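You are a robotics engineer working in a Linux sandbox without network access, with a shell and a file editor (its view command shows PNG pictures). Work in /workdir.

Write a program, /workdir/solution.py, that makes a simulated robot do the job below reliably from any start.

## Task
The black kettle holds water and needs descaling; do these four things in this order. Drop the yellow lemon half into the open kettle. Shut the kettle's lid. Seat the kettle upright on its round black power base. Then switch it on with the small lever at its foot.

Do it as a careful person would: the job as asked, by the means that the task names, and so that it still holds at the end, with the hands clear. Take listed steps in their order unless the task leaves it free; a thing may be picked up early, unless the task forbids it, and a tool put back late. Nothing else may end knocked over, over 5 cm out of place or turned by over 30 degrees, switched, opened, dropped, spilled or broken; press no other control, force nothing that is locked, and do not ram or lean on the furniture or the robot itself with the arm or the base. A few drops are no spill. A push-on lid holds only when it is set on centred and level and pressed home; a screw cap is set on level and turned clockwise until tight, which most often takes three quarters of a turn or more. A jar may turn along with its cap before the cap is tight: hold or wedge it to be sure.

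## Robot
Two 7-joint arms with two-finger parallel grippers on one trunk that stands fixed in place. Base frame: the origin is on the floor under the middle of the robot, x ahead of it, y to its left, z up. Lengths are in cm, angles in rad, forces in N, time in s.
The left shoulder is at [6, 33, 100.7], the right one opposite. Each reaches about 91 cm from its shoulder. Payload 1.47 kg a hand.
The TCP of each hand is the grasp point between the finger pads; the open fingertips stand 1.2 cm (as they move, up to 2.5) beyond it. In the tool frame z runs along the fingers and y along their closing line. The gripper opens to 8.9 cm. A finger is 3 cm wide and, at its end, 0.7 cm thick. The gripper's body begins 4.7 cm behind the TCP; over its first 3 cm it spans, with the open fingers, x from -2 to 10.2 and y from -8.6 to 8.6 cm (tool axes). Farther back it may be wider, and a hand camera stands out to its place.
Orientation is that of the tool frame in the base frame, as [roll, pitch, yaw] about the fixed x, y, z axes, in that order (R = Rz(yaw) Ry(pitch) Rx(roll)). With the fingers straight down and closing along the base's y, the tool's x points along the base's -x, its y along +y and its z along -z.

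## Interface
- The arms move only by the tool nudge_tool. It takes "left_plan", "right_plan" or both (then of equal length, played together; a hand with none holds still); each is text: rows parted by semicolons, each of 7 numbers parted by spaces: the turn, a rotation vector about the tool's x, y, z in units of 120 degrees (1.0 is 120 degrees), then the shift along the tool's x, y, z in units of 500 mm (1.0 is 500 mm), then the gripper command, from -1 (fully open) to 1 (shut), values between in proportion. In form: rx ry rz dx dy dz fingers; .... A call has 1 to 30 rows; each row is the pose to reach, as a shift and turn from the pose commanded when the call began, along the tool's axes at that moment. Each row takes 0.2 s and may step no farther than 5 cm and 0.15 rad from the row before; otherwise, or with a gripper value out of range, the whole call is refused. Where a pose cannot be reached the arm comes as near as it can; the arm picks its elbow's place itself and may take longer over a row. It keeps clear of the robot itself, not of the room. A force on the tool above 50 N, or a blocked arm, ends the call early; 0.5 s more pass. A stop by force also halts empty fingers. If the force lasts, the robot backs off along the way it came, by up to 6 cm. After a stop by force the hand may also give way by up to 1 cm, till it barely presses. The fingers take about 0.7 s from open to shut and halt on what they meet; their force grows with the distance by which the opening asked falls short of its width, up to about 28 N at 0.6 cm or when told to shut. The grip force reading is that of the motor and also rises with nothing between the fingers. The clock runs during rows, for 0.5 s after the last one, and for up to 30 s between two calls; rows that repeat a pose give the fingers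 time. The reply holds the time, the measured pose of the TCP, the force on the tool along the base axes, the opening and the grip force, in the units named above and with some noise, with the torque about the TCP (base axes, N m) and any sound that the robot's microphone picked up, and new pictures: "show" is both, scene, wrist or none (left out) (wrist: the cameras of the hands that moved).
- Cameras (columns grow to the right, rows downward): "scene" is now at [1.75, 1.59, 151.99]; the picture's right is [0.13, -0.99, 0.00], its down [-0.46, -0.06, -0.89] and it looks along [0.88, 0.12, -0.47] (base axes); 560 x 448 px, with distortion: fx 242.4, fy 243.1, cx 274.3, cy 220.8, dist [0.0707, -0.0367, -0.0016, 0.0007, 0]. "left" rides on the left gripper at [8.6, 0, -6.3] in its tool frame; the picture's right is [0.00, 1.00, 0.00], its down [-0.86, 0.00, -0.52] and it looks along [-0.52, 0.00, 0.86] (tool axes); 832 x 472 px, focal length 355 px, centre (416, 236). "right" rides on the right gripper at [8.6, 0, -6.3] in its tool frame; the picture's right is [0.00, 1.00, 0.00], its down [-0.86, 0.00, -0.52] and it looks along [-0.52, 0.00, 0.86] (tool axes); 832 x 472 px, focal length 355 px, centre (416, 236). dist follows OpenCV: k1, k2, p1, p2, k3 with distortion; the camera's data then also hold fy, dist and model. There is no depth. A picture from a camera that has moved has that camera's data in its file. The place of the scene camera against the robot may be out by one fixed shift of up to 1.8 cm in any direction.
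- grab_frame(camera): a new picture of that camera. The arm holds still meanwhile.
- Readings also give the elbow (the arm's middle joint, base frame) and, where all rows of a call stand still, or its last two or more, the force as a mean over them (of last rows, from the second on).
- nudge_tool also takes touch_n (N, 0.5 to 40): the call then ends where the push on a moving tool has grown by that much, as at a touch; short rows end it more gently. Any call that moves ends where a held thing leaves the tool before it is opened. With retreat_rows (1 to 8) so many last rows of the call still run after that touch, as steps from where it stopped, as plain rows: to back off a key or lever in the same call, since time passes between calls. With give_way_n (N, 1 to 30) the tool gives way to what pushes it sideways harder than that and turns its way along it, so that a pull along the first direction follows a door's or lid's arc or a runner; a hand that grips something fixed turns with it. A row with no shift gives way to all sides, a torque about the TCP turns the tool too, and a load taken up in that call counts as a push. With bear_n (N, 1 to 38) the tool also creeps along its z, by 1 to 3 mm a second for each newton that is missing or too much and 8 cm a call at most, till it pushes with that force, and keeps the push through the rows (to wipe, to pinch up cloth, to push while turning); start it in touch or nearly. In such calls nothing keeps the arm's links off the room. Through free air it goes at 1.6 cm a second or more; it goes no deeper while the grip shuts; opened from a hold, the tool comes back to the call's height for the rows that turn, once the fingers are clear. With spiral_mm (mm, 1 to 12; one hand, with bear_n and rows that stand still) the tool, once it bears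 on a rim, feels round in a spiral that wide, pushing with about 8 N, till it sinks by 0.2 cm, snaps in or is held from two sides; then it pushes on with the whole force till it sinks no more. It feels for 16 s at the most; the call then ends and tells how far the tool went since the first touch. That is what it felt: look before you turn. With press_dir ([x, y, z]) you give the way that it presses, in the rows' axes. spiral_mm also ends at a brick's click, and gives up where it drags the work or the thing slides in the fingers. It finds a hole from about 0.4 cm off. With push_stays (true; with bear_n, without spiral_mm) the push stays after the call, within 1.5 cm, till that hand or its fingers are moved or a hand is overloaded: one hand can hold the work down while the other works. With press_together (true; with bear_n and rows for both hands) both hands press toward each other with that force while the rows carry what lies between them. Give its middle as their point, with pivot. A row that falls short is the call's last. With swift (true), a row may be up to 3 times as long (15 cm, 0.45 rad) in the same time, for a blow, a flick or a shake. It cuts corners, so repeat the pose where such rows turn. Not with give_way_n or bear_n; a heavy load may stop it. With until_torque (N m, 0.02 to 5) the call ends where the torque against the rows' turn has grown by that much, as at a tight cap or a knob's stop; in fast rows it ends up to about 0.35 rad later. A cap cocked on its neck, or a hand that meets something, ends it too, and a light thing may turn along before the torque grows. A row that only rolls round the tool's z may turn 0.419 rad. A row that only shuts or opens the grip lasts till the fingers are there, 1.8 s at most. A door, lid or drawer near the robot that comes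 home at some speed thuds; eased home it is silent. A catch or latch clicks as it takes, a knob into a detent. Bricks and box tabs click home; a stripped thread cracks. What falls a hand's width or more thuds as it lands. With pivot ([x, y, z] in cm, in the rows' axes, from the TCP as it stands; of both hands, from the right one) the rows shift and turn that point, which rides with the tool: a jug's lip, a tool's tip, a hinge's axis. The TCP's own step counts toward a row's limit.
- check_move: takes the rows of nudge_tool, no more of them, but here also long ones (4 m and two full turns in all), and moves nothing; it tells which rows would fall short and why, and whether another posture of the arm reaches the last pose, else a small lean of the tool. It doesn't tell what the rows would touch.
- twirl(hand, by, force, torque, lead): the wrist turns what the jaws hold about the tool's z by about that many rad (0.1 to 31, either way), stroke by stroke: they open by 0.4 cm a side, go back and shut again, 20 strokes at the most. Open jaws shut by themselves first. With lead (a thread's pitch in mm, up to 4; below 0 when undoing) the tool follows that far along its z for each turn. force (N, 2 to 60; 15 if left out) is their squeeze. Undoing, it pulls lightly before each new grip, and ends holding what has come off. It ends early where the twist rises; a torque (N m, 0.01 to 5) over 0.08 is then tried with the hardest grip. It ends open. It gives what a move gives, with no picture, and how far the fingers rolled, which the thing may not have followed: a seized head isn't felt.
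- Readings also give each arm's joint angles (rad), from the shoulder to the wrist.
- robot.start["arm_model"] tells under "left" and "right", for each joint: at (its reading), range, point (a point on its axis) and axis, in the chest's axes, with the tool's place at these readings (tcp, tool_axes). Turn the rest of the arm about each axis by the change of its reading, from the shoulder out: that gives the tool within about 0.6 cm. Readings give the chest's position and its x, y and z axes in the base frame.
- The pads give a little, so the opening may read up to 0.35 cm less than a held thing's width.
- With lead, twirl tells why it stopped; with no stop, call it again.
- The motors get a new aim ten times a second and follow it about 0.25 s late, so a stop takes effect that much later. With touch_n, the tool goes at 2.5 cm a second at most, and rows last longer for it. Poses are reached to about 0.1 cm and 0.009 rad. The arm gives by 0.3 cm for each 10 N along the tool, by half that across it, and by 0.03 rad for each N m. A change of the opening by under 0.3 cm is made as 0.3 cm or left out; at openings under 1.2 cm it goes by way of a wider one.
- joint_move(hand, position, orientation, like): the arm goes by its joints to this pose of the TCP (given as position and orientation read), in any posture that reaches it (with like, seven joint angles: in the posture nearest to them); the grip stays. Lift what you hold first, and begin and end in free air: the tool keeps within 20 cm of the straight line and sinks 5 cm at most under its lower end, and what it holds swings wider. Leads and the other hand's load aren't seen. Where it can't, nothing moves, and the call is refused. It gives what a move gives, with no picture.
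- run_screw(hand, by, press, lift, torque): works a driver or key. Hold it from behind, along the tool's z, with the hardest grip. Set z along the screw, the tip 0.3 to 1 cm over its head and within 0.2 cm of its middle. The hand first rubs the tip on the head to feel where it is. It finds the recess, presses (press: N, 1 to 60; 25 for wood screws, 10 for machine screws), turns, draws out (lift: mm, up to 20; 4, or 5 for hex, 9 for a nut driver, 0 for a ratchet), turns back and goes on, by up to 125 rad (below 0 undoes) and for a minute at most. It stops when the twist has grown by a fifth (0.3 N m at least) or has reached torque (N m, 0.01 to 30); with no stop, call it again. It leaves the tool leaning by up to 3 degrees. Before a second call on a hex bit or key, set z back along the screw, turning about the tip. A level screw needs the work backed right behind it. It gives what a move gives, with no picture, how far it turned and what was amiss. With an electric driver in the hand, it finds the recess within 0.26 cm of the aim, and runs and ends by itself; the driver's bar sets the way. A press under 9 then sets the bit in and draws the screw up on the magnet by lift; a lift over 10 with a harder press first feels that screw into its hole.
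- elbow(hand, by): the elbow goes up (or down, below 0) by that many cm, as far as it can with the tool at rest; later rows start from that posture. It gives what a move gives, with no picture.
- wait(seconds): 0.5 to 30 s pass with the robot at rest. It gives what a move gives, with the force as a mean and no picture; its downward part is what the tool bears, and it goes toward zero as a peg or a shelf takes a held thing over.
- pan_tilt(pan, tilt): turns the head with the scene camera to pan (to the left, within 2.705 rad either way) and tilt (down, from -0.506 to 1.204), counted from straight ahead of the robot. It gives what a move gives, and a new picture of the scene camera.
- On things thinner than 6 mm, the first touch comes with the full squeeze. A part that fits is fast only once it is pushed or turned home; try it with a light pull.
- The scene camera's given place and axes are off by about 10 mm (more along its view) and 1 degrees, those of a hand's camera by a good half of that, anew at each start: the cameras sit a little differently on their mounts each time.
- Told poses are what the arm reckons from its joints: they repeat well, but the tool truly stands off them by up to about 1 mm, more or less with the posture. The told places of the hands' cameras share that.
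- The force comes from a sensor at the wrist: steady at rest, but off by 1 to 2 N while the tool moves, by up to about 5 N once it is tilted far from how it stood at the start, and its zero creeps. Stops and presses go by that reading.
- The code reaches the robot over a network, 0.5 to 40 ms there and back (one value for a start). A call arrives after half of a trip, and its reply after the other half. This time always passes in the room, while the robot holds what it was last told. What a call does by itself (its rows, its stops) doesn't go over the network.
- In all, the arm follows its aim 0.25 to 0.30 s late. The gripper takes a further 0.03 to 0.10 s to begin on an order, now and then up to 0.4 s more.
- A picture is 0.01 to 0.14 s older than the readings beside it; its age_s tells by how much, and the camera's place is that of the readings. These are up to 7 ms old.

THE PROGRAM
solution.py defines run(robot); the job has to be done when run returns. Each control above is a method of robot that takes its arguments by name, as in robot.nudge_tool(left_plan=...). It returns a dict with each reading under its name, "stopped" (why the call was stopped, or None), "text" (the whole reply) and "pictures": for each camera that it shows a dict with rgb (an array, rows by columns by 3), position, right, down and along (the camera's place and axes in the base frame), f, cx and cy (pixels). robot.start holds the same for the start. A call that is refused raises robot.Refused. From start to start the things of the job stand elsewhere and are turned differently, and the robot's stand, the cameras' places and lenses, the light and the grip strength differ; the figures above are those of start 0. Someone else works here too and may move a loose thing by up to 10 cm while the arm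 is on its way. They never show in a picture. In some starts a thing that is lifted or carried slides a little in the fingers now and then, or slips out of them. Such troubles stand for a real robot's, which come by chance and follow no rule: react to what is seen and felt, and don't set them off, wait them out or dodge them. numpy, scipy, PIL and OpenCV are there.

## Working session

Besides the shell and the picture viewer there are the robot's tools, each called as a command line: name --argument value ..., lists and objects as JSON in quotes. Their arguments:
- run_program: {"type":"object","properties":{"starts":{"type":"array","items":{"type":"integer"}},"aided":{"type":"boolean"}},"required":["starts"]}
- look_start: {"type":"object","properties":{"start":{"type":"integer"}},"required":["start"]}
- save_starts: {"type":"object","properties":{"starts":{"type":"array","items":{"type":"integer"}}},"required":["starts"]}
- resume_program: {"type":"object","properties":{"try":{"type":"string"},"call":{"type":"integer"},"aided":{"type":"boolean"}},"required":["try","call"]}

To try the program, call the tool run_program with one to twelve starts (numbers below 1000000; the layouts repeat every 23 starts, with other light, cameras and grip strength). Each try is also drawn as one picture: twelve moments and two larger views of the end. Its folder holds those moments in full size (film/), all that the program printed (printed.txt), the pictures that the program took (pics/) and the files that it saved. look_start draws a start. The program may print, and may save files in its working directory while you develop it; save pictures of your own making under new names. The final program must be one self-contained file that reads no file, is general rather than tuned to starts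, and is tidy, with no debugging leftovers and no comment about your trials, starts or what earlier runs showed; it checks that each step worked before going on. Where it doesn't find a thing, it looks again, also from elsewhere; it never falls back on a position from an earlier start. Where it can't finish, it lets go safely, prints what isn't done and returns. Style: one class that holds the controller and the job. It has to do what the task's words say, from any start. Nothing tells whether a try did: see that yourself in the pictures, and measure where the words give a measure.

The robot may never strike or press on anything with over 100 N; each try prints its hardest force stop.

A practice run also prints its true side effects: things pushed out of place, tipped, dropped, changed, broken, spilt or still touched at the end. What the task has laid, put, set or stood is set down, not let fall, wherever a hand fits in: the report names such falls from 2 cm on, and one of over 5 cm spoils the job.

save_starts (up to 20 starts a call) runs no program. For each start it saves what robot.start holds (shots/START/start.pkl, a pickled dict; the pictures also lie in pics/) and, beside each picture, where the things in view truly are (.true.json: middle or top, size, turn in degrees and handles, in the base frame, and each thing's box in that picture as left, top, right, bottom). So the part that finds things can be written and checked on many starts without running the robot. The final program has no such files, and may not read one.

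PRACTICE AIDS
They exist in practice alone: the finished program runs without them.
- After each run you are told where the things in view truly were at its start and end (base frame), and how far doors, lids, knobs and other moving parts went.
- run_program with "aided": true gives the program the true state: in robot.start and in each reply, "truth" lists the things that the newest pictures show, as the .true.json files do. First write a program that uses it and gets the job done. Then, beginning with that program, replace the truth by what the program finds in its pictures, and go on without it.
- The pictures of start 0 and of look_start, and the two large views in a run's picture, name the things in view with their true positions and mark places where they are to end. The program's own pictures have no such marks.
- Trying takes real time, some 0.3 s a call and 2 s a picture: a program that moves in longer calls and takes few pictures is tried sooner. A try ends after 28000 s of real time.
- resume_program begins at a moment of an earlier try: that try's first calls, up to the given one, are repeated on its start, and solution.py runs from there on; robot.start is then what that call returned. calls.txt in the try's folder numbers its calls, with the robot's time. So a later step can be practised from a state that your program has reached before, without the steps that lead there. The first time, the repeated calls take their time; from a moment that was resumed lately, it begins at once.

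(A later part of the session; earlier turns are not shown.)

```bash
cd /workdir && cat src/e0_job_core.py src/e_job_see.py
```

```text
class Setback(Exception):
    """A step did not go as meant; it is begun anew."""


class Descaler:
    """Sees the kitchen, plans the arms' routes and does the job."""

    def __init__(self, robot):
        self.robot = robot
        self.state = dict(robot.start)
        self.asked = {hand: OPEN for hand in HANDS}
        self.sounds = ""
        self.random = np.random.default_rng(0)
        self.mounts = np.zeros(6 * len(CAMERAS))
        self.mount_trust = MOUNT_TRUST
        self.views = []
        self.poses = {}
        self.lid = "open"
        self.hold = None
        self.way_out = None

    # ---------------------------------------------------------------- moving

    def call(self, control, **arguments):
        try:
            reply = getattr(self.robot, control)(**arguments)
        except self.robot.Refused as refusal:
            raise Setback(f"{control} was refused: {refusal}") from refusal
        self.state.update(reply)
        self.sounds += "".join(line for line in reply["text"].splitlines() if line.startswith("heard"))
        return reply

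    def tool(self, hand):
        return (np.array(self.state[hand + "_position"]),
                Rotation.from_euler("xyz", self.state[hand + "_orientation"]).as_matrix())

    def joints(self, hand):
        return np.array(self.state[hand + "_joint angles"])

    def gap(self, hand):
        return self.state[hand + "_finger_gap"]

    def force(self, hand):
        return np.array(self.state[hand + "_ft_force"])

    def rows(self, hand, turns, shifts, **options):
        """Plays turns and shifts in the tool's axes; returns why the arm was stopped, if it was."""
        fingers = np.full(len(turns), 1 - 2 * self.asked[hand] / OPEN)
        table = np.c_[turns / (2 * np.pi / 3), shifts / 50, fingers]
        text = "; ".join(" ".join(f"{value:.5f}" for value in row) for row in table)
        return self.call("nudge_tool", **{hand + "_plan": text}, **options)["stopped"]

    def grip(self, hand, gap):
        if gap != self.asked[hand] or abs(gap - self.gap(hand)) > 0.5:
            self.asked[hand] = gap
            self.rows(hand, np.zeros((3, 3)), np.zeros((3, 3)))

    def remaining(self, hand, point, axes):
        """The turn and the shift, in the tool's axes, that take it to a pose."""
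        here, frame = self.tool(hand)
        unloaded = rot(-GIVE_PER_TORQUE * np.array(self.state[hand + "_moment"])) @ frame
        return rotvec(axes @ frame.T) @ unloaded, (point - here) @ unloaded

    def move(self, hand, point, axes, pace=3.0, **options):
        """Takes the tool through free air along a straight line, at about pace cm a row."""
        for attempt in range(8):
            turn, shift = self.remaining(hand, point, axes)
            miss = max(np.linalg.norm(shift), 30 * np.linalg.norm(turn))
            if miss < 0.25 + 0.15 * attempt:
                return
            part = min(1.0, 27 * pace / miss)
            count = math.ceil(part * miss / pace) + 1
            shares = part * (1 - np.cos(np.pi * np.r_[1:count + 1, count] / count))[:, None] / 2
            stopped = self.rows(hand, shares * turn, shares * shift, **options)
            if stopped or np.linalg.norm(self.force(hand)) > 24:
                raise Setback(stopped or f"the {hand} hand presses on something")
        raise Setback(f"the {hand} arm falls short")

    def feel(self, hand, point, axes, force, pace=0.5):
        """Takes the tool slowly toward a pose; tells whether it met something on the way."""
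        for _ in range(2):
            turn, shift = self.remaining(hand, point, axes)
            miss = max(np.linalg.norm(shift), 30 * np.linalg.norm(turn))
            if miss > 0.3:
                count = min(math.ceil(miss / pace), 29)
                shares = np.r_[1:count + 1, count][:, None] / count
                if self.rows(hand, shares * turn, shares * shift, touch_n=force):
                    return True
        return False

    def travel(self, hand, goal):
        """Takes an arm by its joints to a posture, round whatever is in the way."""
        for _ in range(6):
            if np.abs(goal - self.joints(hand)).max() < 0.2:
                return
            for joints in self.legs(hand, goal):
                point, axes = (each[6] for each in chain(hand, joints))
                angles = Rotation.from_matrix(axes).as_euler("xyz")
                try:
                    reply = self.call("joint_move", hand=hand, position=point.tolist(),
                                      orientation=angles.tolist(), like=joints.tolist())
                except Setback:
                    break
                if reply["stopped"]:
                    raise Setback(reply["stopped"])
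                if np.abs(joints - self.joints(hand)).max() > 0.3:
                    break
        if np.linalg.norm(self.tool(hand)[0] - chain(hand, goal)[0][6]) > 3:
            raise Setback(f"the {hand} arm finds no way")

    # ---------------------------------------------------------------- seeing

    def snap(self, camera):
        """A new picture, with a mask of where the robot itself is in it."""
        view = prepared(self.call("grab_frame", camera=camera)["pictures"][camera])
        view["mount"] = 6 * CAMERAS.index(camera) + np.arange(6)
        view["robot"] = np.zeros(view["black"].shape, np.float32)
        circle = lathe([(1.0, 0.0)], count=12)[:, :2]
        for hand in HANDS:
            for *centre, radius in arm_balls(hand, self.joints(hand), self.gap(hand)):
                ray = np.array(centre) - view["position"]
                if ray @ view["axes"][:, 2] > radius + 1:
                    side = unit(np.cross(ray, view["axes"][:, 1]))
                    rim = centre + (1.1 * radius + 0.4) * circle @ [side, unit(np.cross(ray, side))]
                    paint(view["robot"], self.pixels(view, rim))
        return view

    def pixels(self, view, points):
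        return project(view, self.mounts[view["mount"]], points)

    def parts(self, name):
        return KETTLE_PARTS[self.lid] if name == "kettle" else PARTS[name]

    def hidden(self, view, name):
        """Where the robot or another black thing hides a thing or blends with it."""
        mask = view["robot"].copy()
        for other in ("kettle", "base"):
            if other != name and other in self.poses and (other, name) != ("base", "lemon"):
                for part in self.parts(other):
                    paint(mask, self.pixels(view, placed(self.poses[other], part)))
        return mask

    def sweep(self, name, views):
        """The places on the counter where a thing's bulk stands out most from what is round it."""
        foot, head, height = BULK[name]
        places = np.stack(np.meshgrid(np.arange(25, 130, 1.25), np.arange(-55, 75, 1.25),
                                      [COUNTER_TOP]), -1)
        near = np.linspace(-1.3, 1.3, 7)
        up = np.linspace(0.1, 0.9, 1 + int(height / 4))
        angles = np.r_[near, near + np.pi, 0 * up + np.pi / 2, 0 * up - np.pi / 2]
        shares = np.r_[0 * near, 0 * near + 1, up, up]
        score = 0
        for view in views:
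            toward = view["position"] - places
            around = np.arctan2(toward[..., 1], toward[..., 0]) + angles
            outward = np.stack([np.cos(around), np.sin(around), 0 * around], -1)
            rim = (places + outward * (foot + (head - foot) * shares)[:, None]
                   + (height * shares)[:, None] * UP)
            inner, outer = (self.pixels(view, rim + outward * way) for way in (-1.3, 1.5))
            image, hidden = view[COLOUR[name]], self.hidden(view, name)
            clear = sample(hidden, inner, 1.0) + sample(hidden, outer, 1.0) == 0
            contrast = np.tanh((sample(image, inner) - sample(image, outer)) / 0.3)
            score = score + (clear * contrast).sum(-1) / (clear.sum(-1) + 0.3 * len(angles))
        peaks = (score == ndimage.maximum_filter(score, 7)) & (score > 0.45)
        return [np.r_[place, 0, 0, 0] for place in places[peaks, 0][np.argsort(-score[peaks])[:3]]]

    def headings(self, pose, views):
        """The two turns of a kettle at this place that suit the pictures best."""
        yaws = np.linspace(-np.pi, np.pi, 24, endpoint=False)
        score = np.zeros(len(yaws))
        for view in views:
            hidden = self.hidden(view, "kettle")
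            for k, yaw in enumerate(yaws):
                turned = np.r_[pose[:3], yaw, 0, 0]
                points, normals = outline(view, self.mounts[view["mount"]], turned,
                                          self.parts("kettle"), hidden)
                if len(points) > 10:
                    reach = 2.2 * pixels_per_cm(view, pose[:3])
                    pixels = self.pixels(view, placed(turned, points))
                    score[k] += best_shift(view["black"], pixels, normals, reach)[1]
        score *= (score >= np.roll(score, 1)) & (score >= np.roll(score, -1))
        return [np.r_[pose[:3], yaw, 0, 0] for yaw in yaws[np.argsort(-score)[:2]]]

    def fit(self, parts, colour, views, masks, pose, play):
        """Draws a thing's outline onto the edges of all views, and the cameras' mounts with it."""
        start = np.r_[self.mounts, pose]
        guess = start.copy()
        prior = block_diag(self.mount_trust, np.diag(np.asarray(play, float) ** -2))
        for search, reach in ((3.0, 4), (1.2, 4), (0, 5), (0, 4), (0, 3), (0, 2)):
            trust, pull, votes = prior.copy(), prior @ (start - guess), []
            for view, hidden in zip(views, masks):
                own = np.r_[view["mount"], -6:0]
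                points, normals = outline(view, guess[own[:6]], guess[-6:], parts, hidden)
                if len(points) < 8:
                    continue

                def shown(values):
                    return project(view, values[:6], placed(values[6:], points))

                image, pixels = view[colour], shown(guess[own])
                scale = min(pixels_per_cm(view, placed(guess[-6:], points.mean(0))), 10.0)
                shift = best_shift(image, pixels, normals, search * scale)[0] if search else np.zeros(2)
                offsets, sure = nearest_edges(image, pixels + shift, normals, reach)
                noise = max(0.7, 0.1 * scale)
                sure = sure / (1 + (offsets / (2 * noise)) ** 4)
                votes.append(sure)
                weights = 0.2 * sure * sure.mean() ** 2 / noise ** 2
                slope = (slopes(shown, guess[own]) * normals[..., None]).sum(1)
                trust[np.ix_(own, own)] += slope.T @ (slope * weights[:, None])
                pull[own] += slope.T @ (weights * (offsets + normals @ shift))
            guess += np.linalg.solve(trust, pull)
        supports = sorted((sure.sum() / (len(sure) + 4) for sure in votes), reverse=True) + [0, 0]
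        return {"pose": guess[-6:], "mounts": guess[:-6], "trust": np.linalg.inv(np.linalg.inv(trust)[:-6, :-6]),
                "support": 0.7 * supports[0] + 0.3 * supports[1]}

    def adopt(self, fit):
        self.mounts = fit["mounts"]
        self.mount_trust = 0.97 * fit["trust"] + 0.03 * MOUNT_TRUST

    def calibrate(self, hand, view):
        """Fits a hand's camera to its own open fingertips."""
        point, axes = self.tool(hand)
        tips, mask = [], np.zeros_like(view["robot"])
        for side in (1, -1):
            tips.append(box([-1.46, 1.46], [side * 4.43, side * 5.17], [-0.4, 1.16]) @ axes.T)
            root = box([-1.8, 1.8], [side * 4.2, side * 6], [-3, -0.2]) @ axes.T
            paint(mask, self.pixels(view, point + root))
        fit = self.fit(tips, "black", [view], [mask], np.r_[point, 0, 0, 0], [0.02] * 3 + [0.001] * 3)
        if fit["support"] > 0.35:
            self.adopt(fit)

    def guesses(self, name):
        """Poses to begin a fit from, when a thing is not where it was last seen."""
        views = self.views
        if name == "counter":
            own = np.array([FITTINGS[mark][:2] + (0,) for mark in ("sponge", "bottle")])
            poses = []
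            for sponge, bottle in product(self.sweep("sponge", views), self.sweep("bottle", views)):
                if abs(np.linalg.norm(bottle - sponge) - np.linalg.norm(own[1] - own[0])) < 5:
                    yaw = bearing(bottle - sponge) - bearing(own[1] - own[0])
                    corner = (sponge + bottle)[:3] / 2 - rot_z(yaw) @ own.mean(0)
                    poses.append(np.r_[corner, yaw, 0, 0])
            return poses
        places = self.sweep(name, views)
        if name == "kettle":
            return [pose for place in places[:2] for pose in self.headings(place, views)]
        return places

    def find(self, name):
        """Updates a thing's pose from the last pictures; tells whether they show it."""
        fit = partial(self.fit, self.parts(name), COLOUR[name], self.views,
                      [self.hidden(view, name) for view in self.views])
        last, fits = self.poses.get(name), []
        if last is not None:
            adrift = name == "kettle" and (self.hold or self.apart("kettle", "base") < 16.5)
            fits.append(fit(last, ADRIFT) if adrift else fit(last * [1, 1, 0, 1, 0, 0] + ON_COUNTER, STANDING))
        if not fits or fits[0]["support"] < 0.68 and not (name == "kettle" and self.hold):
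            for pose in self.guesses(name):
                fits.append(fit(pose, STANDING))
                fits[-1]["support"] -= 0.05 * (last is not None)
        # Under a hovering kettle the base's outline is unclear: only a plain move of it counts.
        if name == "base" and self.hold and self.apart("kettle", "base") < 14:
            fits = [each for each in fits if np.linalg.norm(each["pose"][:2] - last[:2]) > 4]
        best = max(fits, key=lambda each: each["support"], default={"support": 0})
        if best["support"] < SEEN[name]:
            return False
        self.poses[name] = best["pose"]
        self.adopt(best)
        return True

    def apart(self, one, other):
        if one in self.poses and other in self.poses:
            return np.linalg.norm(self.poses[one][:2] - self.poses[other][:2])
        return np.inf

    def lid_standing(self):
        """How well the last pictures show the outline of an open lid above the kettle, from 0 to 1."""
        pose, votes = self.poses["kettle"], [np.zeros(5)]
        for view in self.views:
            points, normals = outline(view, self.mounts[view["mount"]], pose, KETTLE_PARTS["open"],
                                      view["robot"])
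            high = points[:, 2] > 23.5
            pixels = self.pixels(view, placed(pose, points[high]))
            votes.append(nearest_edges(view["black"], pixels, normals[high], 2)[1])
        return np.concatenate(votes).mean()

    def look(self, *names):
        """Takes a picture with each camera and places the things anew; returns the names not seen."""
        self.views = [self.snap(camera) for camera in CAMERAS]
        for hand, view in zip(HANDS, self.views[1:]):
            if self.gap(hand) > OPEN - 0.15:
                self.calibrate(hand, view)
        wanted = [name for name in SEEN if name in names or name in self.poses and name != "counter"]
        if self.hold:
            self.follow_hand()
        missing = [name for name in wanted if not self.find(name)]
        if self.hold:
            self.note_hold(self.hold.hand)
        return [name for name in missing if name in names]

    def note_hold(self, hand):
        """Notes how the kettle sits in a hand."""
        (point, axes), kettle = self.tool(hand), self.poses["kettle"]
        self.hold = Hold(hand, (kettle[:3] - point) @ axes, axes.T @ axes_of(kettle))

    def follow_hand(self):
        point, axes = self.tool(self.hold.hand)
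        self.poses["kettle"] = pose_of(point + axes @ self.hold.offset, axes @ self.hold.axes)

    def survey(self, *names):
        """Looks for things with the arms out of the way, and from other places if need be."""
        for posture, pan in VANTAGES:
            for hand in HANDS:
                self.travel(hand, posture)
                self.grip(hand, OPEN)
            self.call("pan_tilt", pan=pan, tilt=0.65)
            names = self.look(*names)
            if "kettle" in names and self.lid == "open":
                self.lid = "shut"
                names = [name for name in names if not self.find(name)]
                self.lid = "open"
            if not names:
                self.lid = "open" if self.lid_standing() > 0.35 else "shut"
                return
        raise Setback(f"the {names[0]} is not to be seen")

    def lemon_shows_inside(self):
        """Whether the last pictures show yellow through the kettle's mouth."""
        mouth = placed(self.poses["kettle"], lathe([(5.0, 19.3)]))
        for view in self.views:
            mask = np.zeros_like(view["robot"])
            paint(mask, self.pixels(view, mouth))
            yellow = (mask * view["yellow"] > 0.25).sum()
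            if yellow > 0.6 * pixels_per_cm(view, mouth.mean(0) - 10 * UP) ** 2:
                return True
        return False

    def lamp_glow(self):
        """By how much the brightest spot on the lever outshines a ring round it, in the last pictures."""
        glow = 0.0
        grid = box(np.linspace(-0.9, 0.9, 13), np.linspace(-0.9, 0.9, 13), [-0.4, -0.9]) + LEVER
        spots = placed(self.poses["kettle"], grid)
        for view in self.views:
            blue = cv2.GaussianBlur(view["rgb"][..., 2].astype(np.float32), (0, 0), 0.7)
            ring = sample(blue, self.pixels(view, spots[:, None] + lathe([(0.95, 0)], count=10)), 255.0)
            glow = max(glow, (sample(blue, self.pixels(view, spots)) - np.sort(ring)[:, -3]).max())
        return glow
```

```bash
cd /workdir && cat src/f_job_plan.py src/g_job_steps.py; cat dev/debug.py; cat dev/mk.sh
```

```text
    # ---------------------------------------------------------------- planning

    def rooms(self, hand, balls, frames, other_joints=REST):
        """Each ball's distance to each thing, to the counter top and to the rest of the robot."""
        other = arm_balls(OTHER[hand], other_joints, OPEN)[1::2]
        robot = TRUNK + [(x, y, r + 2, z - r - 2, z + r + 2) for x, y, z, r in other]
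        rooms = {"robot": clear_of(balls, robot), "top": balls[..., 2] - balls[..., 3] - COUNTER_TOP}
        for name, (origin, axes) in frames.items():
            own = np.concatenate([(balls[..., :3] - origin[..., None, :]) @ axes, balls[..., 3:]], -1)
            rooms[name] = clear_of(own, POSTS.get(name) or KETTLE_POSTS + LID_POSTS[self.lid])
        return rooms

    def hand_cost(self, hand, route, scene):
        """Rates the variants of a route by what the hand and its load meet on the way."""
        points, axes, gaps, touch, marks = steps_of(route.stops)
        frames = frames_of(scene)
        cost = route.cost + 2 * shortfall(-stretch(hand, points, axes).max(1), -64.3, -52)
        if route.goal:
            held = np.clip(np.arange(len(gaps)), marks[2], marks[5])
            turn = axes[:, held] @ np.swapaxes(axes[:, marks[2], None], 2, 3)
            offset = frames["kettle"][0] - points[:, marks[2], None]
            origin = points[:, held] + (turn @ offset[..., None])[..., 0]
            frames["kettle"] = origin, turn @ frames["kettle"][1]
            cost = cost + self.load_cost(hand, scene, *(each[:, marks[3]:marks[4] + 1] for each in frames["kettle"]))
        for name, room in self.rooms(hand, hand_balls(points, axes, gaps), frames).items():
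            if name in ("top", route.thing):
                room[:, touch, :10] = 99
            cost = cost + 2 * shortfall(room.min((1, 2)), 0.2, 2.5)
        return cost, points, axes, frames

    def load_cost(self, hand, scene, origins, axes):
        """Rates the way of a carried kettle; it may stay as close to things as it begins."""
        centres = origins[..., None, :] + KETTLE_BALLS[:, :3] @ np.swapaxes(axes, -1, -2)
        balls = np.concatenate([centres, np.broadcast_to(KETTLE_BALLS[:, 3:], centres[..., :1].shape)], -1)
        rooms = self.rooms(hand, balls, frames_of({k: v for k, v in scene.items() if k != "kettle"}))
        cost = 0.3 * np.maximum(6 - inside_counter(scene, origins).min(1), 0)
        for name in set(rooms) - {"top"}:
            room = rooms[name].min(2)
            cost = cost + 2 * shortfall(room.min(1) + np.maximum(0.8 - room[:, 0], 0), 0.2, 1.4)
        return cost

    def arm_cost(self, hand, joints, points, axes, frames):
        """Rates postures to begin routes from by how the arm fares along them."""
        path, miss = [joints], 0
        for k in range(1, points.shape[1]):
            joints, off = track(hand, joints, points[:, k], axes[:, k])
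            path.append(joints)
            miss = np.maximum(miss, off)
        path = np.stack(path, 1)
        cost = (shortfall(np.minimum(path - LOWEST, HIGHEST - path).min((1, 2)), 0.12, 0.5)
                + shortfall(path[..., 3].min(1), 0.6, 1.3) + shortfall(path[..., 1].min(1), -0.95, -0.6)
                + shortfall(-np.abs(np.diff(path, axis=1)).max((1, 2)), -0.55, -0.2)
                + shortfall(-miss, -0.2, -0.1) + 0.12 * np.linalg.norm(path[:, 0] - REST, axis=1))
        balls = arm_balls(hand, path, OPEN)[..., :len(ARM_BALLS), :]
        for room in self.rooms(hand, balls, frames).values():
            cost = cost + 2 * shortfall(room.min((1, 2)), 1.0, 5.0)
        return cost

    def plan(self, builder, hand):
        """The best variant of a route for a hand; it cannot be done if its cost is FORBIDDEN."""
        best = Plan(np.inf, hand, builder, None, None)
        draws = self.random.random((500, CHOICES))
        for scatter in (0.15, 0.08, 0.04, 0.02, 0.0):
            cost, points, axes, frames = self.hand_cost(hand, builder(self.poses, hand, draws), self.poses)
            order = np.argsort(cost + 8 * scatter * self.random.random(len(cost)))[:20]
            starts = [(k, joints) for k in order if cost[k] < FORBIDDEN
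                      for joints in self.openings(hand, points[k, 0], axes[k, 0])]
            if starts:
                owner, joints = map(np.array, zip(*starts))
                frames = {name: [each[owner] if origin.ndim > 1 else each for each in (origin, turn)]
                          for name, (origin, turn) in frames.items()}
                total = cost[owner] + self.arm_cost(hand, joints, points[owner], axes[owner], frames)
                ranking = np.argsort(total)
                if total[ranking[0]] < best.cost:
                    best = Plan(total[ranking[0]], hand, builder, draws[owner[ranking[:1]]], joints[ranking[0]])
                order = list(dict.fromkeys(owner[ranking]))
            parents = draws[self.random.choice(order[:6], 160)]
            draws = np.clip(parents + self.random.normal(0, scatter, parents.shape), 0, 1)
            if best.cost >= FORBIDDEN:
                draws = np.vstack([draws, self.random.random((300, CHOICES))])
        return best

    def openings(self, hand, point, axes):
        """A few postures that reach a gate, with the elbow up and the shoulder not leaning far back."""
        found = postures(hand, point, axes)
        found = found[(found[:, 1] > -0.8) & (found[:, 1] < 1.75) & (np.abs(found[:, 0]) < 2.2)]
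        return self.random.permutation(found)[:16]

    def best_plan(self, *builders):
        return min((self.plan(builder, hand) for builder in builders for hand in HANDS),
                   key=lambda plan: plan.cost)

    def seating_plan(self):
        """The best way to seat the kettle, with regard to the press on its lever that follows."""
        costs, draws = [], self.random.random((80, CHOICES))
        for yaw in YAWS:
            scene = dict(self.poses, kettle=np.r_[self.poses["base"][:3] + SEAT_HEIGHT * UP, yaw, 0, 0])
            costs.append(min(self.hand_cost(hand, lever_route(scene, hand, draws), scene)[0].min()
                             for hand in HANDS))
        costs = np.array(costs)
        costs[costs >= FORBIDDEN] = 10 * FORBIDDEN
        return self.best_plan(partial(seat_route, costs))

    def legs(self, hand, goal):
        """Postures a short leg apart on the clearest of many ways to a goal, each by one corner."""
        start, other = self.joints(hand), self.joints(OTHER[hand])
        middle = (start + goal) / 2
        reach = self.random.random((150, 1)) ** 2
        corners = middle + reach * ((VANTAGES[1][0] - middle) * self.random.random((150, 1))
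                                    + self.random.normal(0, 0.4, (150, 7)))
        corners = np.clip(corners, np.maximum(LOWEST + 0.2, [-9, -0.7, -9, 0.7, -9, -9, -9]), HIGHEST - 0.2)
        shares = np.linspace(0, 1, 13)[:, None]
        ways = np.concatenate([start + shares * (corners[:, None] - start),
                               corners[:, None] + shares[1:] * (goal - corners[:, None])], 1)
        balls = arm_balls(hand, ways, self.gap(hand))
        rooms = self.rooms(hand, balls, frames_of(self.poses), other)
        room = np.min([each.min(2) for each in rooms.values()], 0)
        unknown = "counter" not in self.poses
        cost = (np.linalg.norm(np.diff(ways, axis=1), axis=2).sum(1)
                + 8 * (np.maximum(1 - room / 7, 0) ** 2).mean(1) + 20 * np.maximum(2 - room.min(1), 0))
        if self.asked[hand] < OPEN and not unknown:
            cost += 0.2 * np.maximum(3 - inside_counter(self.poses, balls[..., len(ARM_BALLS), :3]), 0).mean(1)
        best = cost.argmin()
        if room[best].min() < min(room[best, 0], 1.0) - 0.5:
            return []
        legs = []
        for a, b in ((start, corners[best]), (corners[best], goal)):
            count = math.ceil(np.abs(b - a).max() / 0.65 + 1e-6)
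            legs += [a + (b - a) * k / count for k in range(1, count + 1)]
        return legs

    # ---------------------------------------------------------------- the job

    def route(self, plan):
        """A plan's route, for the things as they were last seen."""
        return plan.builder(self.poses, plan.hand, plan.draw)

    def stops(self, plan):
        return [(stop.point[0], stop.axes[0]) for stop in self.route(plan).stops]

    def moved(self, name, before):
        change = self.poses[name] - before
        return np.linalg.norm(change[:2]) > 2.5 or name == "kettle" and abs(wrap(change[3])) > 0.15

    def approach(self, plan):
        """Brings the hand to a route's entry, watching the things; plans anew if one is moved."""
        hand = plan.hand
        for _ in range(4):
            if plan.cost >= FORBIDDEN:
                break
            route, before = self.route(plan), dict(self.poses)
            self.travel(OTHER[hand], REST)
            self.travel(hand, plan.joints)
            if self.asked[hand] != LEMON_GRIP:
                self.grip(hand, route.stops[1].gap)
            for k in (0, 1):
                stops = self.stops(plan)
                self.way_out = hand, stops[:k]
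                self.move(hand, *stops[k])
                if self.look(route.thing):
                    raise Setback(f"the {route.thing} is lost from sight")
                if any(self.moved(name, pose) for name, pose in before.items()):
                    break
            else:
                stops = self.stops(plan)
                self.move(hand, *stops[1])
                self.way_out = hand, stops[1::-1]
                return plan
            print("Something has been moved; planning anew.")
            self.back_out()
            plan = self.plan(plan.builder, hand)
        raise Setback(f"the {hand} hand finds no route")

    def back_out(self):
        if self.way_out:
            (hand, stops), self.way_out = self.way_out, None
            for stop in stops:
                self.move(hand, *stop)

    def drop_lemon(self):
        if self.lid != "open":
            raise Setback("the lid is not open")
        for _ in range(3):
            plans = [(self.plan(take_route, hand), self.plan(drop_route, hand)) for hand in HANDS]
            take, drop = min(plans, key=lambda pair: pair[0].cost + pair[1].cost)
            if max(take.cost, drop.cost) < FORBIDDEN:
                break
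            self.rearrange()
        hand = take.hand
        stops = self.stops(self.approach(take))
        self.feel(hand, *stops[2], force=6)
        self.grip(hand, LEMON_GRIP)
        if self.gap(hand) < LEMON_GRIP + 0.15:
            self.grip(hand, OPEN)
            raise Setback("the fingers missed the lemon")
        del self.poses["lemon"]
        self.way_out = hand, [stops[3]]
        self.back_out()
        drop = self.approach(self.plan(drop_route, hand))
        self.feel(hand, *self.stops(drop)[2], force=5)
        self.look("kettle")
        if np.linalg.norm(self.remaining(hand, *self.stops(drop)[2])[1]) > 1.2:
            self.back_out()
            self.feel(hand, *self.stops(self.approach(self.plan(drop_route, hand)))[2], force=5)
        if self.gap(hand) < LEMON_GRIP + 0.15:
            raise Setback("the lemon slipped out")
        self.grip(hand, 7.5)
        self.call("wait", seconds=1.0)
        self.look()
        inside = self.lemon_shows_inside()
        self.back_out()
        self.survey("kettle", "base")
        if not inside and self.find("lemon"):
            raise Setback("the lemon missed the kettle")

    def bring(self, origin, yaw, pace):
        """Moves the held kettle, upright, in short stretches; returns the tool's pose at the end."""
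        hand = self.hold.hand
        axes = rot_z(yaw) @ self.hold.axes.T
        self.move(hand, origin - axes @ self.hold.offset, axes, pace, touch_n=16)
        self.follow_hand()

    def carry(self, plan):
        """Takes the kettle along a planned route and lets go of it at the end."""
        plan = self.approach(plan)
        hand, route, stops = plan.hand, self.route(plan), self.stops(plan)
        opening = route.stops[2].gap
        self.feel(hand, *stops[2], force=6)
        if np.linalg.norm(self.remaining(hand, *stops[2])[1]) > 0.8:
            raise Setback("the fingers ran into the kettle")
        unloaded = self.force(hand)[2]
        self.grip(hand, 0.0)
        if not opening - 3.6 < self.gap(hand) < opening - 1.5 or self.gap(hand) < 0.2:
            self.grip(hand, opening)
            raise Setback("the fingers missed their hold on the kettle")
        self.note_hold(hand)
        start, first = self.poses["kettle"], self.hold
        goal, yaw = route.goal[0][0], route.goal[1][0]
        level = start[2] + stops[3][0][2] - stops[2][0][2]
        seating = goal[2] > COUNTER_TOP + 1

        def check():
            self.look()
            if np.linalg.norm(self.hold.offset - first.offset) > 2.5 or seating and unloaded - self.force(hand)[2] < 7:
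                raise Setback("the kettle has slipped in the fingers")
            if seating:
                if np.linalg.norm(self.poses["base"][:2] - goal[:2]) > 4:
                    raise Setback("the base has been moved")
                goal[:2] = self.poses["base"][:2]

        try:
            self.bring(np.r_[start[:2], level], start[3], pace=0.8)
            check()
            share = 1 - 18 / max(np.linalg.norm(goal[:2] - start[:2]), 18)
            for part in (share, 1.0) if seating and share > 0.2 else (1.0,):
                self.bring(np.r_[start[:2] + part * (goal[:2] - start[:2]), level],
                           start[3] + part * (yaw - start[3]), pace=1.5)
                check()
            self.bring(np.r_[goal[:2], min(level, goal[2] + 1.3)], yaw, pace=0.8)
        except Setback:
            if unloaded - self.force(hand)[2] > 7:
                self.bring(np.r_[start[:2], level], start[3], pace=1.5)
            raise
        finally:
            self.set_down(unloaded, opening)
        self.back_out()
        self.survey("kettle", "base")

    def set_down(self, unloaded, opening):
        """Lowers the held kettle until it stands, and opens the fingers."""
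        hand = self.hold.hand
        for _ in range(3):
            if unloaded - self.force(hand)[2] > 5.5:
                point, axes = self.tool(hand)
                self.feel(hand, point - 3 * UP, axes, force=max(unloaded - self.force(hand)[2] - 4, 3), pace=0.15)
        self.follow_hand()
        self.hold = None
        self.grip(hand, opening)
        point, axes = self.tool(hand)
        self.way_out = hand, [(point - 7 * axes[:, 2], axes), (point - 12 * axes[:, 2] + 7 * UP, axes)]

    def rearrange(self):
        """Moves the kettle on the counter so that the hands get at it better."""
        holds = (handle_hold, rim_hold) if self.lid == "open" else (handle_hold,)
        self.carry(self.best_plan(*(partial(shift_route, hold) for hold in holds)))

    def shut_lid(self):
        for _ in range(3):
            if self.lid == "open" and max(self.best_plan(lid_route).cost, self.seating_plan().cost) > 7:
                self.rearrange()
            else:
                break
        if self.lid == "open":
            plan = self.approach(self.best_plan(lid_route))
            stops = self.stops(plan)
            self.feel(plan.hand, *stops[2], force=8)
            self.way_out = plan.hand, [stops[3]]
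            self.back_out()
            self.lid = "shut"
            self.survey("kettle", "base")
        if self.lid == "open":
            raise Setback("the lid still stands open")

    def seated(self):
        return self.apart("kettle", "base") < 1.1 and np.hypot(*self.poses["kettle"][4:]) < 0.06

    def seat_kettle(self):
        if not self.seated():
            plan = self.seating_plan()
            for _ in range(2):
                if plan.cost >= FORBIDDEN:
                    self.rearrange()
                    plan = self.seating_plan()
            self.carry(plan)
        if not self.seated():
            raise Setback("the kettle is not down on its base")

    def switch_on(self):
        plan = self.approach(self.best_plan(lever_route))
        point, axes = self.stops(plan)[2]
        self.sounds = ""
        self.feel(plan.hand, point - 0.8 * UP, axes, force=5, pace=0.2)
        self.back_out()
        self.look()
        self.lamp_glow()
        if "click" not in self.sounds:
            raise Setback("the lever did not catch")
        self.travel(plan.hand, REST)

    def run(self):
        steps = [("drop the lemon into the kettle", self.drop_lemon, ["lemon"]), ("shut the lid", self.shut_lid, []),
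                 ("seat the kettle on its base", self.seat_kettle, []), ("switch it on", self.switch_on, [])]
        for k, (words, step, needs) in enumerate(steps):
            for attempt in range(5):
                try:
                    self.back_out()
                    if attempt or not k:
                        self.survey("kettle", "base", *needs, *{"counter"} - set(self.poses))
                    step()
                    break
                except Setback as setback:
                    print(f"Trying to {words}: {setback}.")
            else:
                print("Not done:", "; ".join(step[0] for step in steps[k:]))
                return
        print("Done.")


def run(robot):
    Descaler(robot).run()


import pickle, time
np.set_printoptions(precision=2, suppress=True, linewidth=170)
import sys, builtins
OUT = sys.stdout
def print(*a, **k):
    builtins.print(*a, **k)
    if 'file' not in k and OUT is not sys.stdout: builtins.print('>>>>>>>>>', *a, file=OUT, flush=True)
class Debug(Descaler):
    truth = None
    def __init__(s, robot):
        super().__init__(robot); s.truth = {}; s.log = []; s.calls = []; s.n = 0; s.t0=time.process_time()
    def say(s, *a): print('%3d %5.0f' % (s.n, s.state['clock']), *a, file=OUT, flush=True)
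    def call(s, control, **k):
        s.n += 1
        try: r = super().call(control, **k)
        except Setback as e: s.say('REFUSED', str(e)[:150]); raise
        for t in r.get('truth') or []: s.truth.setdefault(t['name'], {}).update(t)
        for l in r['text'].splitlines():
            if l.startswith('heard'): s.say(l)
        s.calls.append((s.n, control, {a: b for a, b in k.items() if 'plan' not in a}, {a: b for a, b in s.state.items() if a not in ('pictures', 'arm_model')}))
        if r['stopped']: s.say('STOP', r['stopped'][:90], s.state['left_ft_force'], s.state['right_ft_force'])
        return r
    def true(s, n):
        T = s.truth
        if n == 'kettle' and n in T:
            k = T[n]; y = math.radians(k['yaw']); return np.array([k['centre'][0]-3.17*math.cos(y), k['centre'][1]-3.17*math.sin(y), k['centre'][2]-9.8, y, 0, 0])
        if n == 'base' and 'kettle base' in T: b = T['kettle base']; return np.array([*(b.get('top') or b['centre'])[:2], 91, 0, 0, 0])
        if n == 'lemon' and 'lemon half' in T: b = T['lemon half']; return np.array([*b['centre'][:2], b['foot_top_z'][0], 0, 0, 0])
    def fit(s, *a):
        f = super().fit(*a); s.sup.append(round(float(f['support']), 2)); return f
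    sup = []
    def look(s, *names):
        before = dict(poses={k: v.copy() for k, v in s.poses.items()}, mounts=s.mounts.copy(), mount_trust=s.mount_trust.copy(), lid=s.lid, hold=s.hold and tuple(s.hold))
        s.line = ''; r = super().look(*names); s.say('look', s.line)
        s.log.append(dict(n=s.n, names=names, before=before, truth=pickle.loads(pickle.dumps(s.truth)), state={k: v for k, v in s.state.items() if k not in ('pictures', 'text', 'arm_model')},
                          pics=[{k: v for k, v in w.items() if k not in ('black', 'yellow', 'green', 'red', 'robot')} for w in s.views]))
        return r
    line = ''
    def find(s, n):
        s.sup = []; ok = super().find(n); s.line += f' {n[0].upper()}' + '/'.join('%d' % (100*v) for v in s.sup[:1] + sorted(s.sup[1:])[-1:])
        if not ok: s.line += 'MISS'
        elif s.true(n) is not None:
            d = s.poses[n] - s.true(n); s.line += '(%.1f %.1f' % (d[0], d[1])
            if n == 'kettle': s.line += ' z%.1f y%.0f t%.1f/%d' % (d[2], np.degrees(wrap(d[3])), np.degrees(np.hypot(*s.poses[n][4:])), s.truth[n]['tilt'])
            s.line += ')'
        else: s.line += str(s.poses[n][:4])
        return ok
    def approach(s, plan):
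        b = plan.builder; name = b.__name__ if hasattr(b, '__name__') else b.func.__name__ + getattr(b.args[0], '__name__', '')
        s.say('== approach', name, plan.hand, '%.1f' % plan.cost, plan.draw[0, :6] if plan.draw is not None else '')
        return super().approach(plan)
    def grip(s, hand, gap):
        a = s.asked[hand]; super().grip(hand, gap)
        if gap < a and s.gap(hand) > gap + .1: s.say('grip', gap, s.gap(hand), s.state[hand + '_ft_force'], s.state[hand + '_moment'])
    def lid_standing(s):
        v = super().lid_standing(); s.say('lid %.2f' % v); return v
    def lemon_shows_inside(s):
        v = super().lemon_shows_inside(); s.say('inside', v); return v
    def lamp_glow(s):
        v = super().lamp_glow(); s.say('lamp %.0f' % v); return v
    def run(s):
        try: super().run()
        finally:
            s.say('end cpu %.0f' % (time.process_time()-s.t0)); pickle.dump(s.log, open('log.pkl', 'wb')); pickle.dump(s.calls, open('calls.pkl', 'wb'))
def run(robot):
    global OUT; OUT = open('trace.txt', 'w')
    Debug(robot).run()
#!/bin/sh
# usage: mk.sh [extra files]; builds solution.py from src (plus development extras)
cd /workdir && cat src/a_head.py src/b_arm.py src/c_things.py src/d_see.py src/dd_routes.py src/e0_job_core.py src/e_job_see.py src/f_job_plan.py src/g_job_steps.py "$@" > solution.py && python3 -c "exec(open('solution.py').read())" && wc -l solution.py
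```

```bash
cd /workdir && ls runs/015_start10 runs/015_start10/film; cat runs/015_start10/trace.txt | cut -c1-200 | head -90; cat runs/015_start10/printed.txt
```

```text
runs/015_start10:
calls.pkl
calls.txt
film
film.png
log.pkl
pics
printed.txt
solution.py
trace.txt

runs/015_start10/film:
00_0s.png
01_77s.png
02_124s.png
03_208s.png
04_275s.png
05_323s.png
06_374s.png
07_400s.png
08_442s.png
09_460s.png
10_477s.png
11_504s.png
 11    11 look  K77/30(-0.8 -1.9 z0.0 y-1 t0.0/0) B80/38(-0.4 -0.9) L70(0.5 1.0) C53[36.54 -2.38 91.   -0.79]
 11    11 lid 0.25
>>>>>>>>> Trying to drop the lemon into the kettle: the lid is not open.
 15    16 look  K77(0.3 0.4 z-0.0 y-0 t0.0/0) B82(0.2 0.1) L77(0.4 0.5)
 15    16 lid 0.79
 15    16 == approach shift_routehandle_hold left 1.7 [0.8  0.54 0.39 0.64 0.64 0.18]
 26    35 look  K84(0.1 0.0 z0.0 y-0 t0.0/0) B81(0.3 0.1) L50/53(0.3 0.6)
 30    38 look  K83(0.1 -0.1 z0.0 y-0 t0.0/0) B81(0.3 0.0) L48/52(0.2 0.6)
 32    44 grip 0.0 4.8 [-1.8, -1.8, -0.1] [-0.76, 0.74, -0.06]
 37    48 look  K80(-0.0 -0.1 z0.0 y-1 t0.8/1) B83(0.3 0.0) L50/52(0.3 0.6)
 42    59 look  K78(0.3 0.3 z0.0 y-0 t2.4/3) B80(0.1 0.1) L52/51(0.9 0.6)
 44    65 STOP stopped in row 14 (left hand): the force on the tool changed by as much as was asked; the  [-0.4, -0.5, -8.4] [1.5, 1.5, 2.7]
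 45    66 STOP stopped in row 4 (left hand): the force on the tool changed by as much as was asked; the c [-0.4, -0.6, -7.7] [1.5, 1.7, 3.0]
 46    67 STOP stopped in row 4 (left hand): the force on the tool changed by as much as was asked; the c [-0.1, -1.6, -6.4] [1.5, 1.6, 3.1]
 61    87 look  K85(0.2 -0.0 z-0.0 y-0 t0.0/0) B81(0.2 -0.1) L77(0.2 0.1)
 61    87 lid 0.90
 61    87 == approach take_route left 6.0 [0.6  0.27 0.46 0.22 0.65 0.78]
 68    95 look  K85(0.2 -0.0 z-0.0 y-0 t0.0/0) B80(0.2 -0.0) L56/56(-0.1 0.1)
 72    98 look  K86(0.1 -0.0 z-0.0 y-1 t0.0/0) B79(0.1 -0.0) L47/46(-0.1 0.1)
 74   105 grip 4.8 5.4 [0.2, -0.3, 0.3] [0.05, -0.02, 0.04]
 75   107 == approach drop_route left 1.0 [0.33 0.16 1.   0.19 0.26 0.  ]
 82   113 look  K86(0.2 -0.0 z-0.0 y-0 t0.0/0) B84(0.1 0.0)
 86   117 look  K86(0.2 0.0 z-0.0 y-0 t0.0/0) B84(0.1 0.0)
 90   120 look  K86(0.1 -0.0 z-0.0 y-0 t0.0/0) B83(0.1 0.1)
 91   123 heard: thud
 95   124 look  K86(0.1 0.0 z-0.0 y-0 t0.0/0) B83(0.1 0.1)
 95   124 inside True
104   136 look  K85(0.2 0.0 z-0.0 y-0 t0.0/0) B81(0.1 0.1)
104   136 lid 0.89
104   136 == approach lid_route right 0.7 [0.52 0.44 0.36 0.18 0.18 0.67]
111   149 look  K86(0.2 0.0 z-0.0 y-0 t0.0/0) B86(0.1 0.1)
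115   152 look  K86(0.2 -0.1 z-0.0 y-1 t0.0/0) B84(0.0 0.1)
116   157 heard: click
126   166 look  K85(0.2 0.0 z0.0 y-0 t0.0/0) B80(0.1 0.0)
126   166 lid 0.02
126   166 == approach seat_route right 1.0 [0.63 0.53 0.88 0.43 0.87 0.73]
138   182 look  K84(0.1 -0.0 z-0.0 y-0 t0.0/0) B78(0.0 0.1)
142   184 look  K83(0.1 -0.1 z-0.0 y-0 t0.0/0) B78(-0.0 0.1)
144   190 grip 0.0 4.8 [-0.5, -0.1, 2.5] [-1.1, 0.5, -0.23]
149   195 look  K78(0.2 0.0 z-0.0 y-0 t1.0/1) B80(0.0 0.1)
153   201 look  K78(0.3 -0.2 z-0.1 y-1 t0.5/0) B74(-0.0 0.0)
157   208 look  K81(0.4 -0.1 z-0.0 y-0 t1.3/2) B85MISS
159   213 STOP stopped in row 11 (right hand): the force on the tool changed by as much as was asked; the [0.4, -0.2, 0.5] [-2.0, 0.2, -5.4]
160   214 STOP stopped in row 5 (right hand): the force on the tool changed by as much as was asked; the  [0.2, -0.2, 0.3] [-1.6, -0.1, -5.4]
161   216 STOP stopped in row 5 (right hand): the force on the tool changed by as much as was asked; the  [0.1, -0.2, 0.4] [-2.1, 0.1, -4.3]
178   238 look  K57/52MISS B85(0.1 0.0)
187   252 look  K80(0.0 -0.7 z-0.3 y0 t4.6/5) B87(0.1 0.1)
187   252 lid 0.04
>>>>>>>>> Trying to seat the kettle on its base: the kettle is not down on its base.
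195   261 look  K87(0.2 -1.0 z-0.3 y-0 t5.7/5) B87(0.1 0.0)
195   261 lid 0.01
195   261 == approach seat_route right 0.9 [0.77 0.46 0.38 0.5  0.67 0.88]
206   277 look  K85(0.1 -1.0 z-0.3 y-0 t5.6/5) B78(0.1 -0.1)
210   279 look  K82(0.2 -1.1 z-0.4 y-1 t5.7/5) B71(0.0 -0.1)
213   287 grip 0.0 4.45 [-1.0, -0.8, 2.2] [-0.56, 0.91, -0.07]
217   289 look  K78(0.5 0.3 z0.1 y-1 t2.9/4) B84MISS
222   292 look  K79(0.7 -0.4 z-0.1 y-1 t1.4/1) B83MISS
224   297 STOP stopped in row 12 (right hand): the force on the tool changed by as much as was asked; the [0.3, -0.4, 0.1] [-2.6, 1.8, -6.2]
225   298 STOP stopped in row 5 (right hand): the force on the tool changed by as much as was asked; the  [0.4, -0.5, 0.1] [-2.3, 1.9, -6.5]
226   300 STOP stopped in row 4 (right hand): the force on the tool changed by as much as was asked; the  [0.3, -0.5, 0.2] [-2.4, 2.3, -6.1]
241   322 look  K86(0.1 -0.8 z-0.3 y-0 t4.7/4) B84(0.1 0.1)
241   322 lid 0.01
>>>>>>>>> Trying to seat the kettle on its base: the kettle is not down on its base.
245   323 look  K86(0.1 -0.8 z-0.3 y-0 t4.7/4) B84(0.1 0.1)
245   323 lid 0.01
245   323 == approach seat_route right 0.9 [0.51 0.57 0.84 0.52 0.95 0.42]
256   338 look  K85(0.1 -0.9 z-0.3 y-0 t4.7/4) B82(0.0 -0.1)
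260   340 look  K80(-0.1 -0.8 z-0.3 y-1 t4.6/4) B75(0.0 -0.1)
263   348 grip 0.0 4.53 [-1.6, -1.1, 1.9] [-0.56, 0.79, -0.02]
267   350 look  K78(0.2 0.1 z-0.0 y-2 t0.9/2) B83MISS
272   355 look  K82(0.4 -0.1 z-0.0 y-1 t1.2/2) B86MISS
274   360 STOP stopped in row 12 (right hand): the force on the tool changed by as much as was asked; the [0.2, -0.5, -0.1] [-2.0, 1.0, -5.3]
275   361 STOP stopped in row 4 (right hand): the force on the tool changed by as much as was asked; the  [0.2, -0.4, -0.2] [-2.5, 1.5, -4.9]
276   362 STOP stopped in row 4 (right hand): the force on the tool changed by as much as was asked; the  [0.3, -0.4, -0.1] [-2.1, 2.0, -5.1]
291   381 look  K84(-0.0 -0.9 z-0.3 y-0 t4.7/5) B85(0.0 -0.0)
291   381 lid 0.00
>>>>>>>>> Trying to seat the kettle on its base: the kettle is not down on its base.
295   383 look  K87(-0.1 -1.0 z-0.2 y-0 t5.5/5) B86(0.0 -0.0)
295   383 lid 0.01
295   383 == approach seat_route right 0.9 [0.88 0.45 0.14 0.51 0.43 0.32]
306   397 look  K87(-0.1 -1.0 z-0.2 y-1 t5.6/5) B80(0.0 -0.1)
310   400 look  K81(-0.1 -1.0 z-0.2 y-1 t5.6/5) B73(-0.0 -0.1)
313   406 grip 0.0 4.55 [-1.7, -0.2, 2.2] [-0.61, 0.96, -0.06]
318   410 look  K80(0.4 0.3 z0.0 y-1 t2.8/3) B61/80MISS
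323   414 look  K78(0.3 -0.2 z-0.1 y-0 t0.9/1) B82MISS
325   419 STOP stopped in row 13 (right hand): the force on the tool changed by as much as was asked; the [0.2, -0.3, -0.2] [-3.1, 1.5, -6.4]
326   420 STOP stopped in row 5 (right hand): the force on the tool changed by as much as was asked; the  [0.1, -0.2, -0.4] [-3.5, 1.0, -6.0]
327   422 STOP stopped in row 4 (right hand): the force on the tool changed by as much as was asked; the  [0.1, -0.3, -0.2] [-3.1, 2.0, -6.4]
343   442 look  K86(0.1 -0.9 z-0.3 y-0 t4.6/4) B86(0.0 -0.0)
343   442 lid 0.00
Trying to drop the lemon into the kettle: the lid is not open.
Trying to seat the kettle on its base: the kettle is not down on its base.
Trying to seat the kettle on its base: the kettle is not down on its base.
Trying to seat the kettle on its base: the kettle is not down on its base.
Trying to seat the kettle on its base: the kettle is not down on its base.
Trying to seat the kettle on its base: the kettle is not down on its base.
Not done: seat the kettle on its base; switch it on
```

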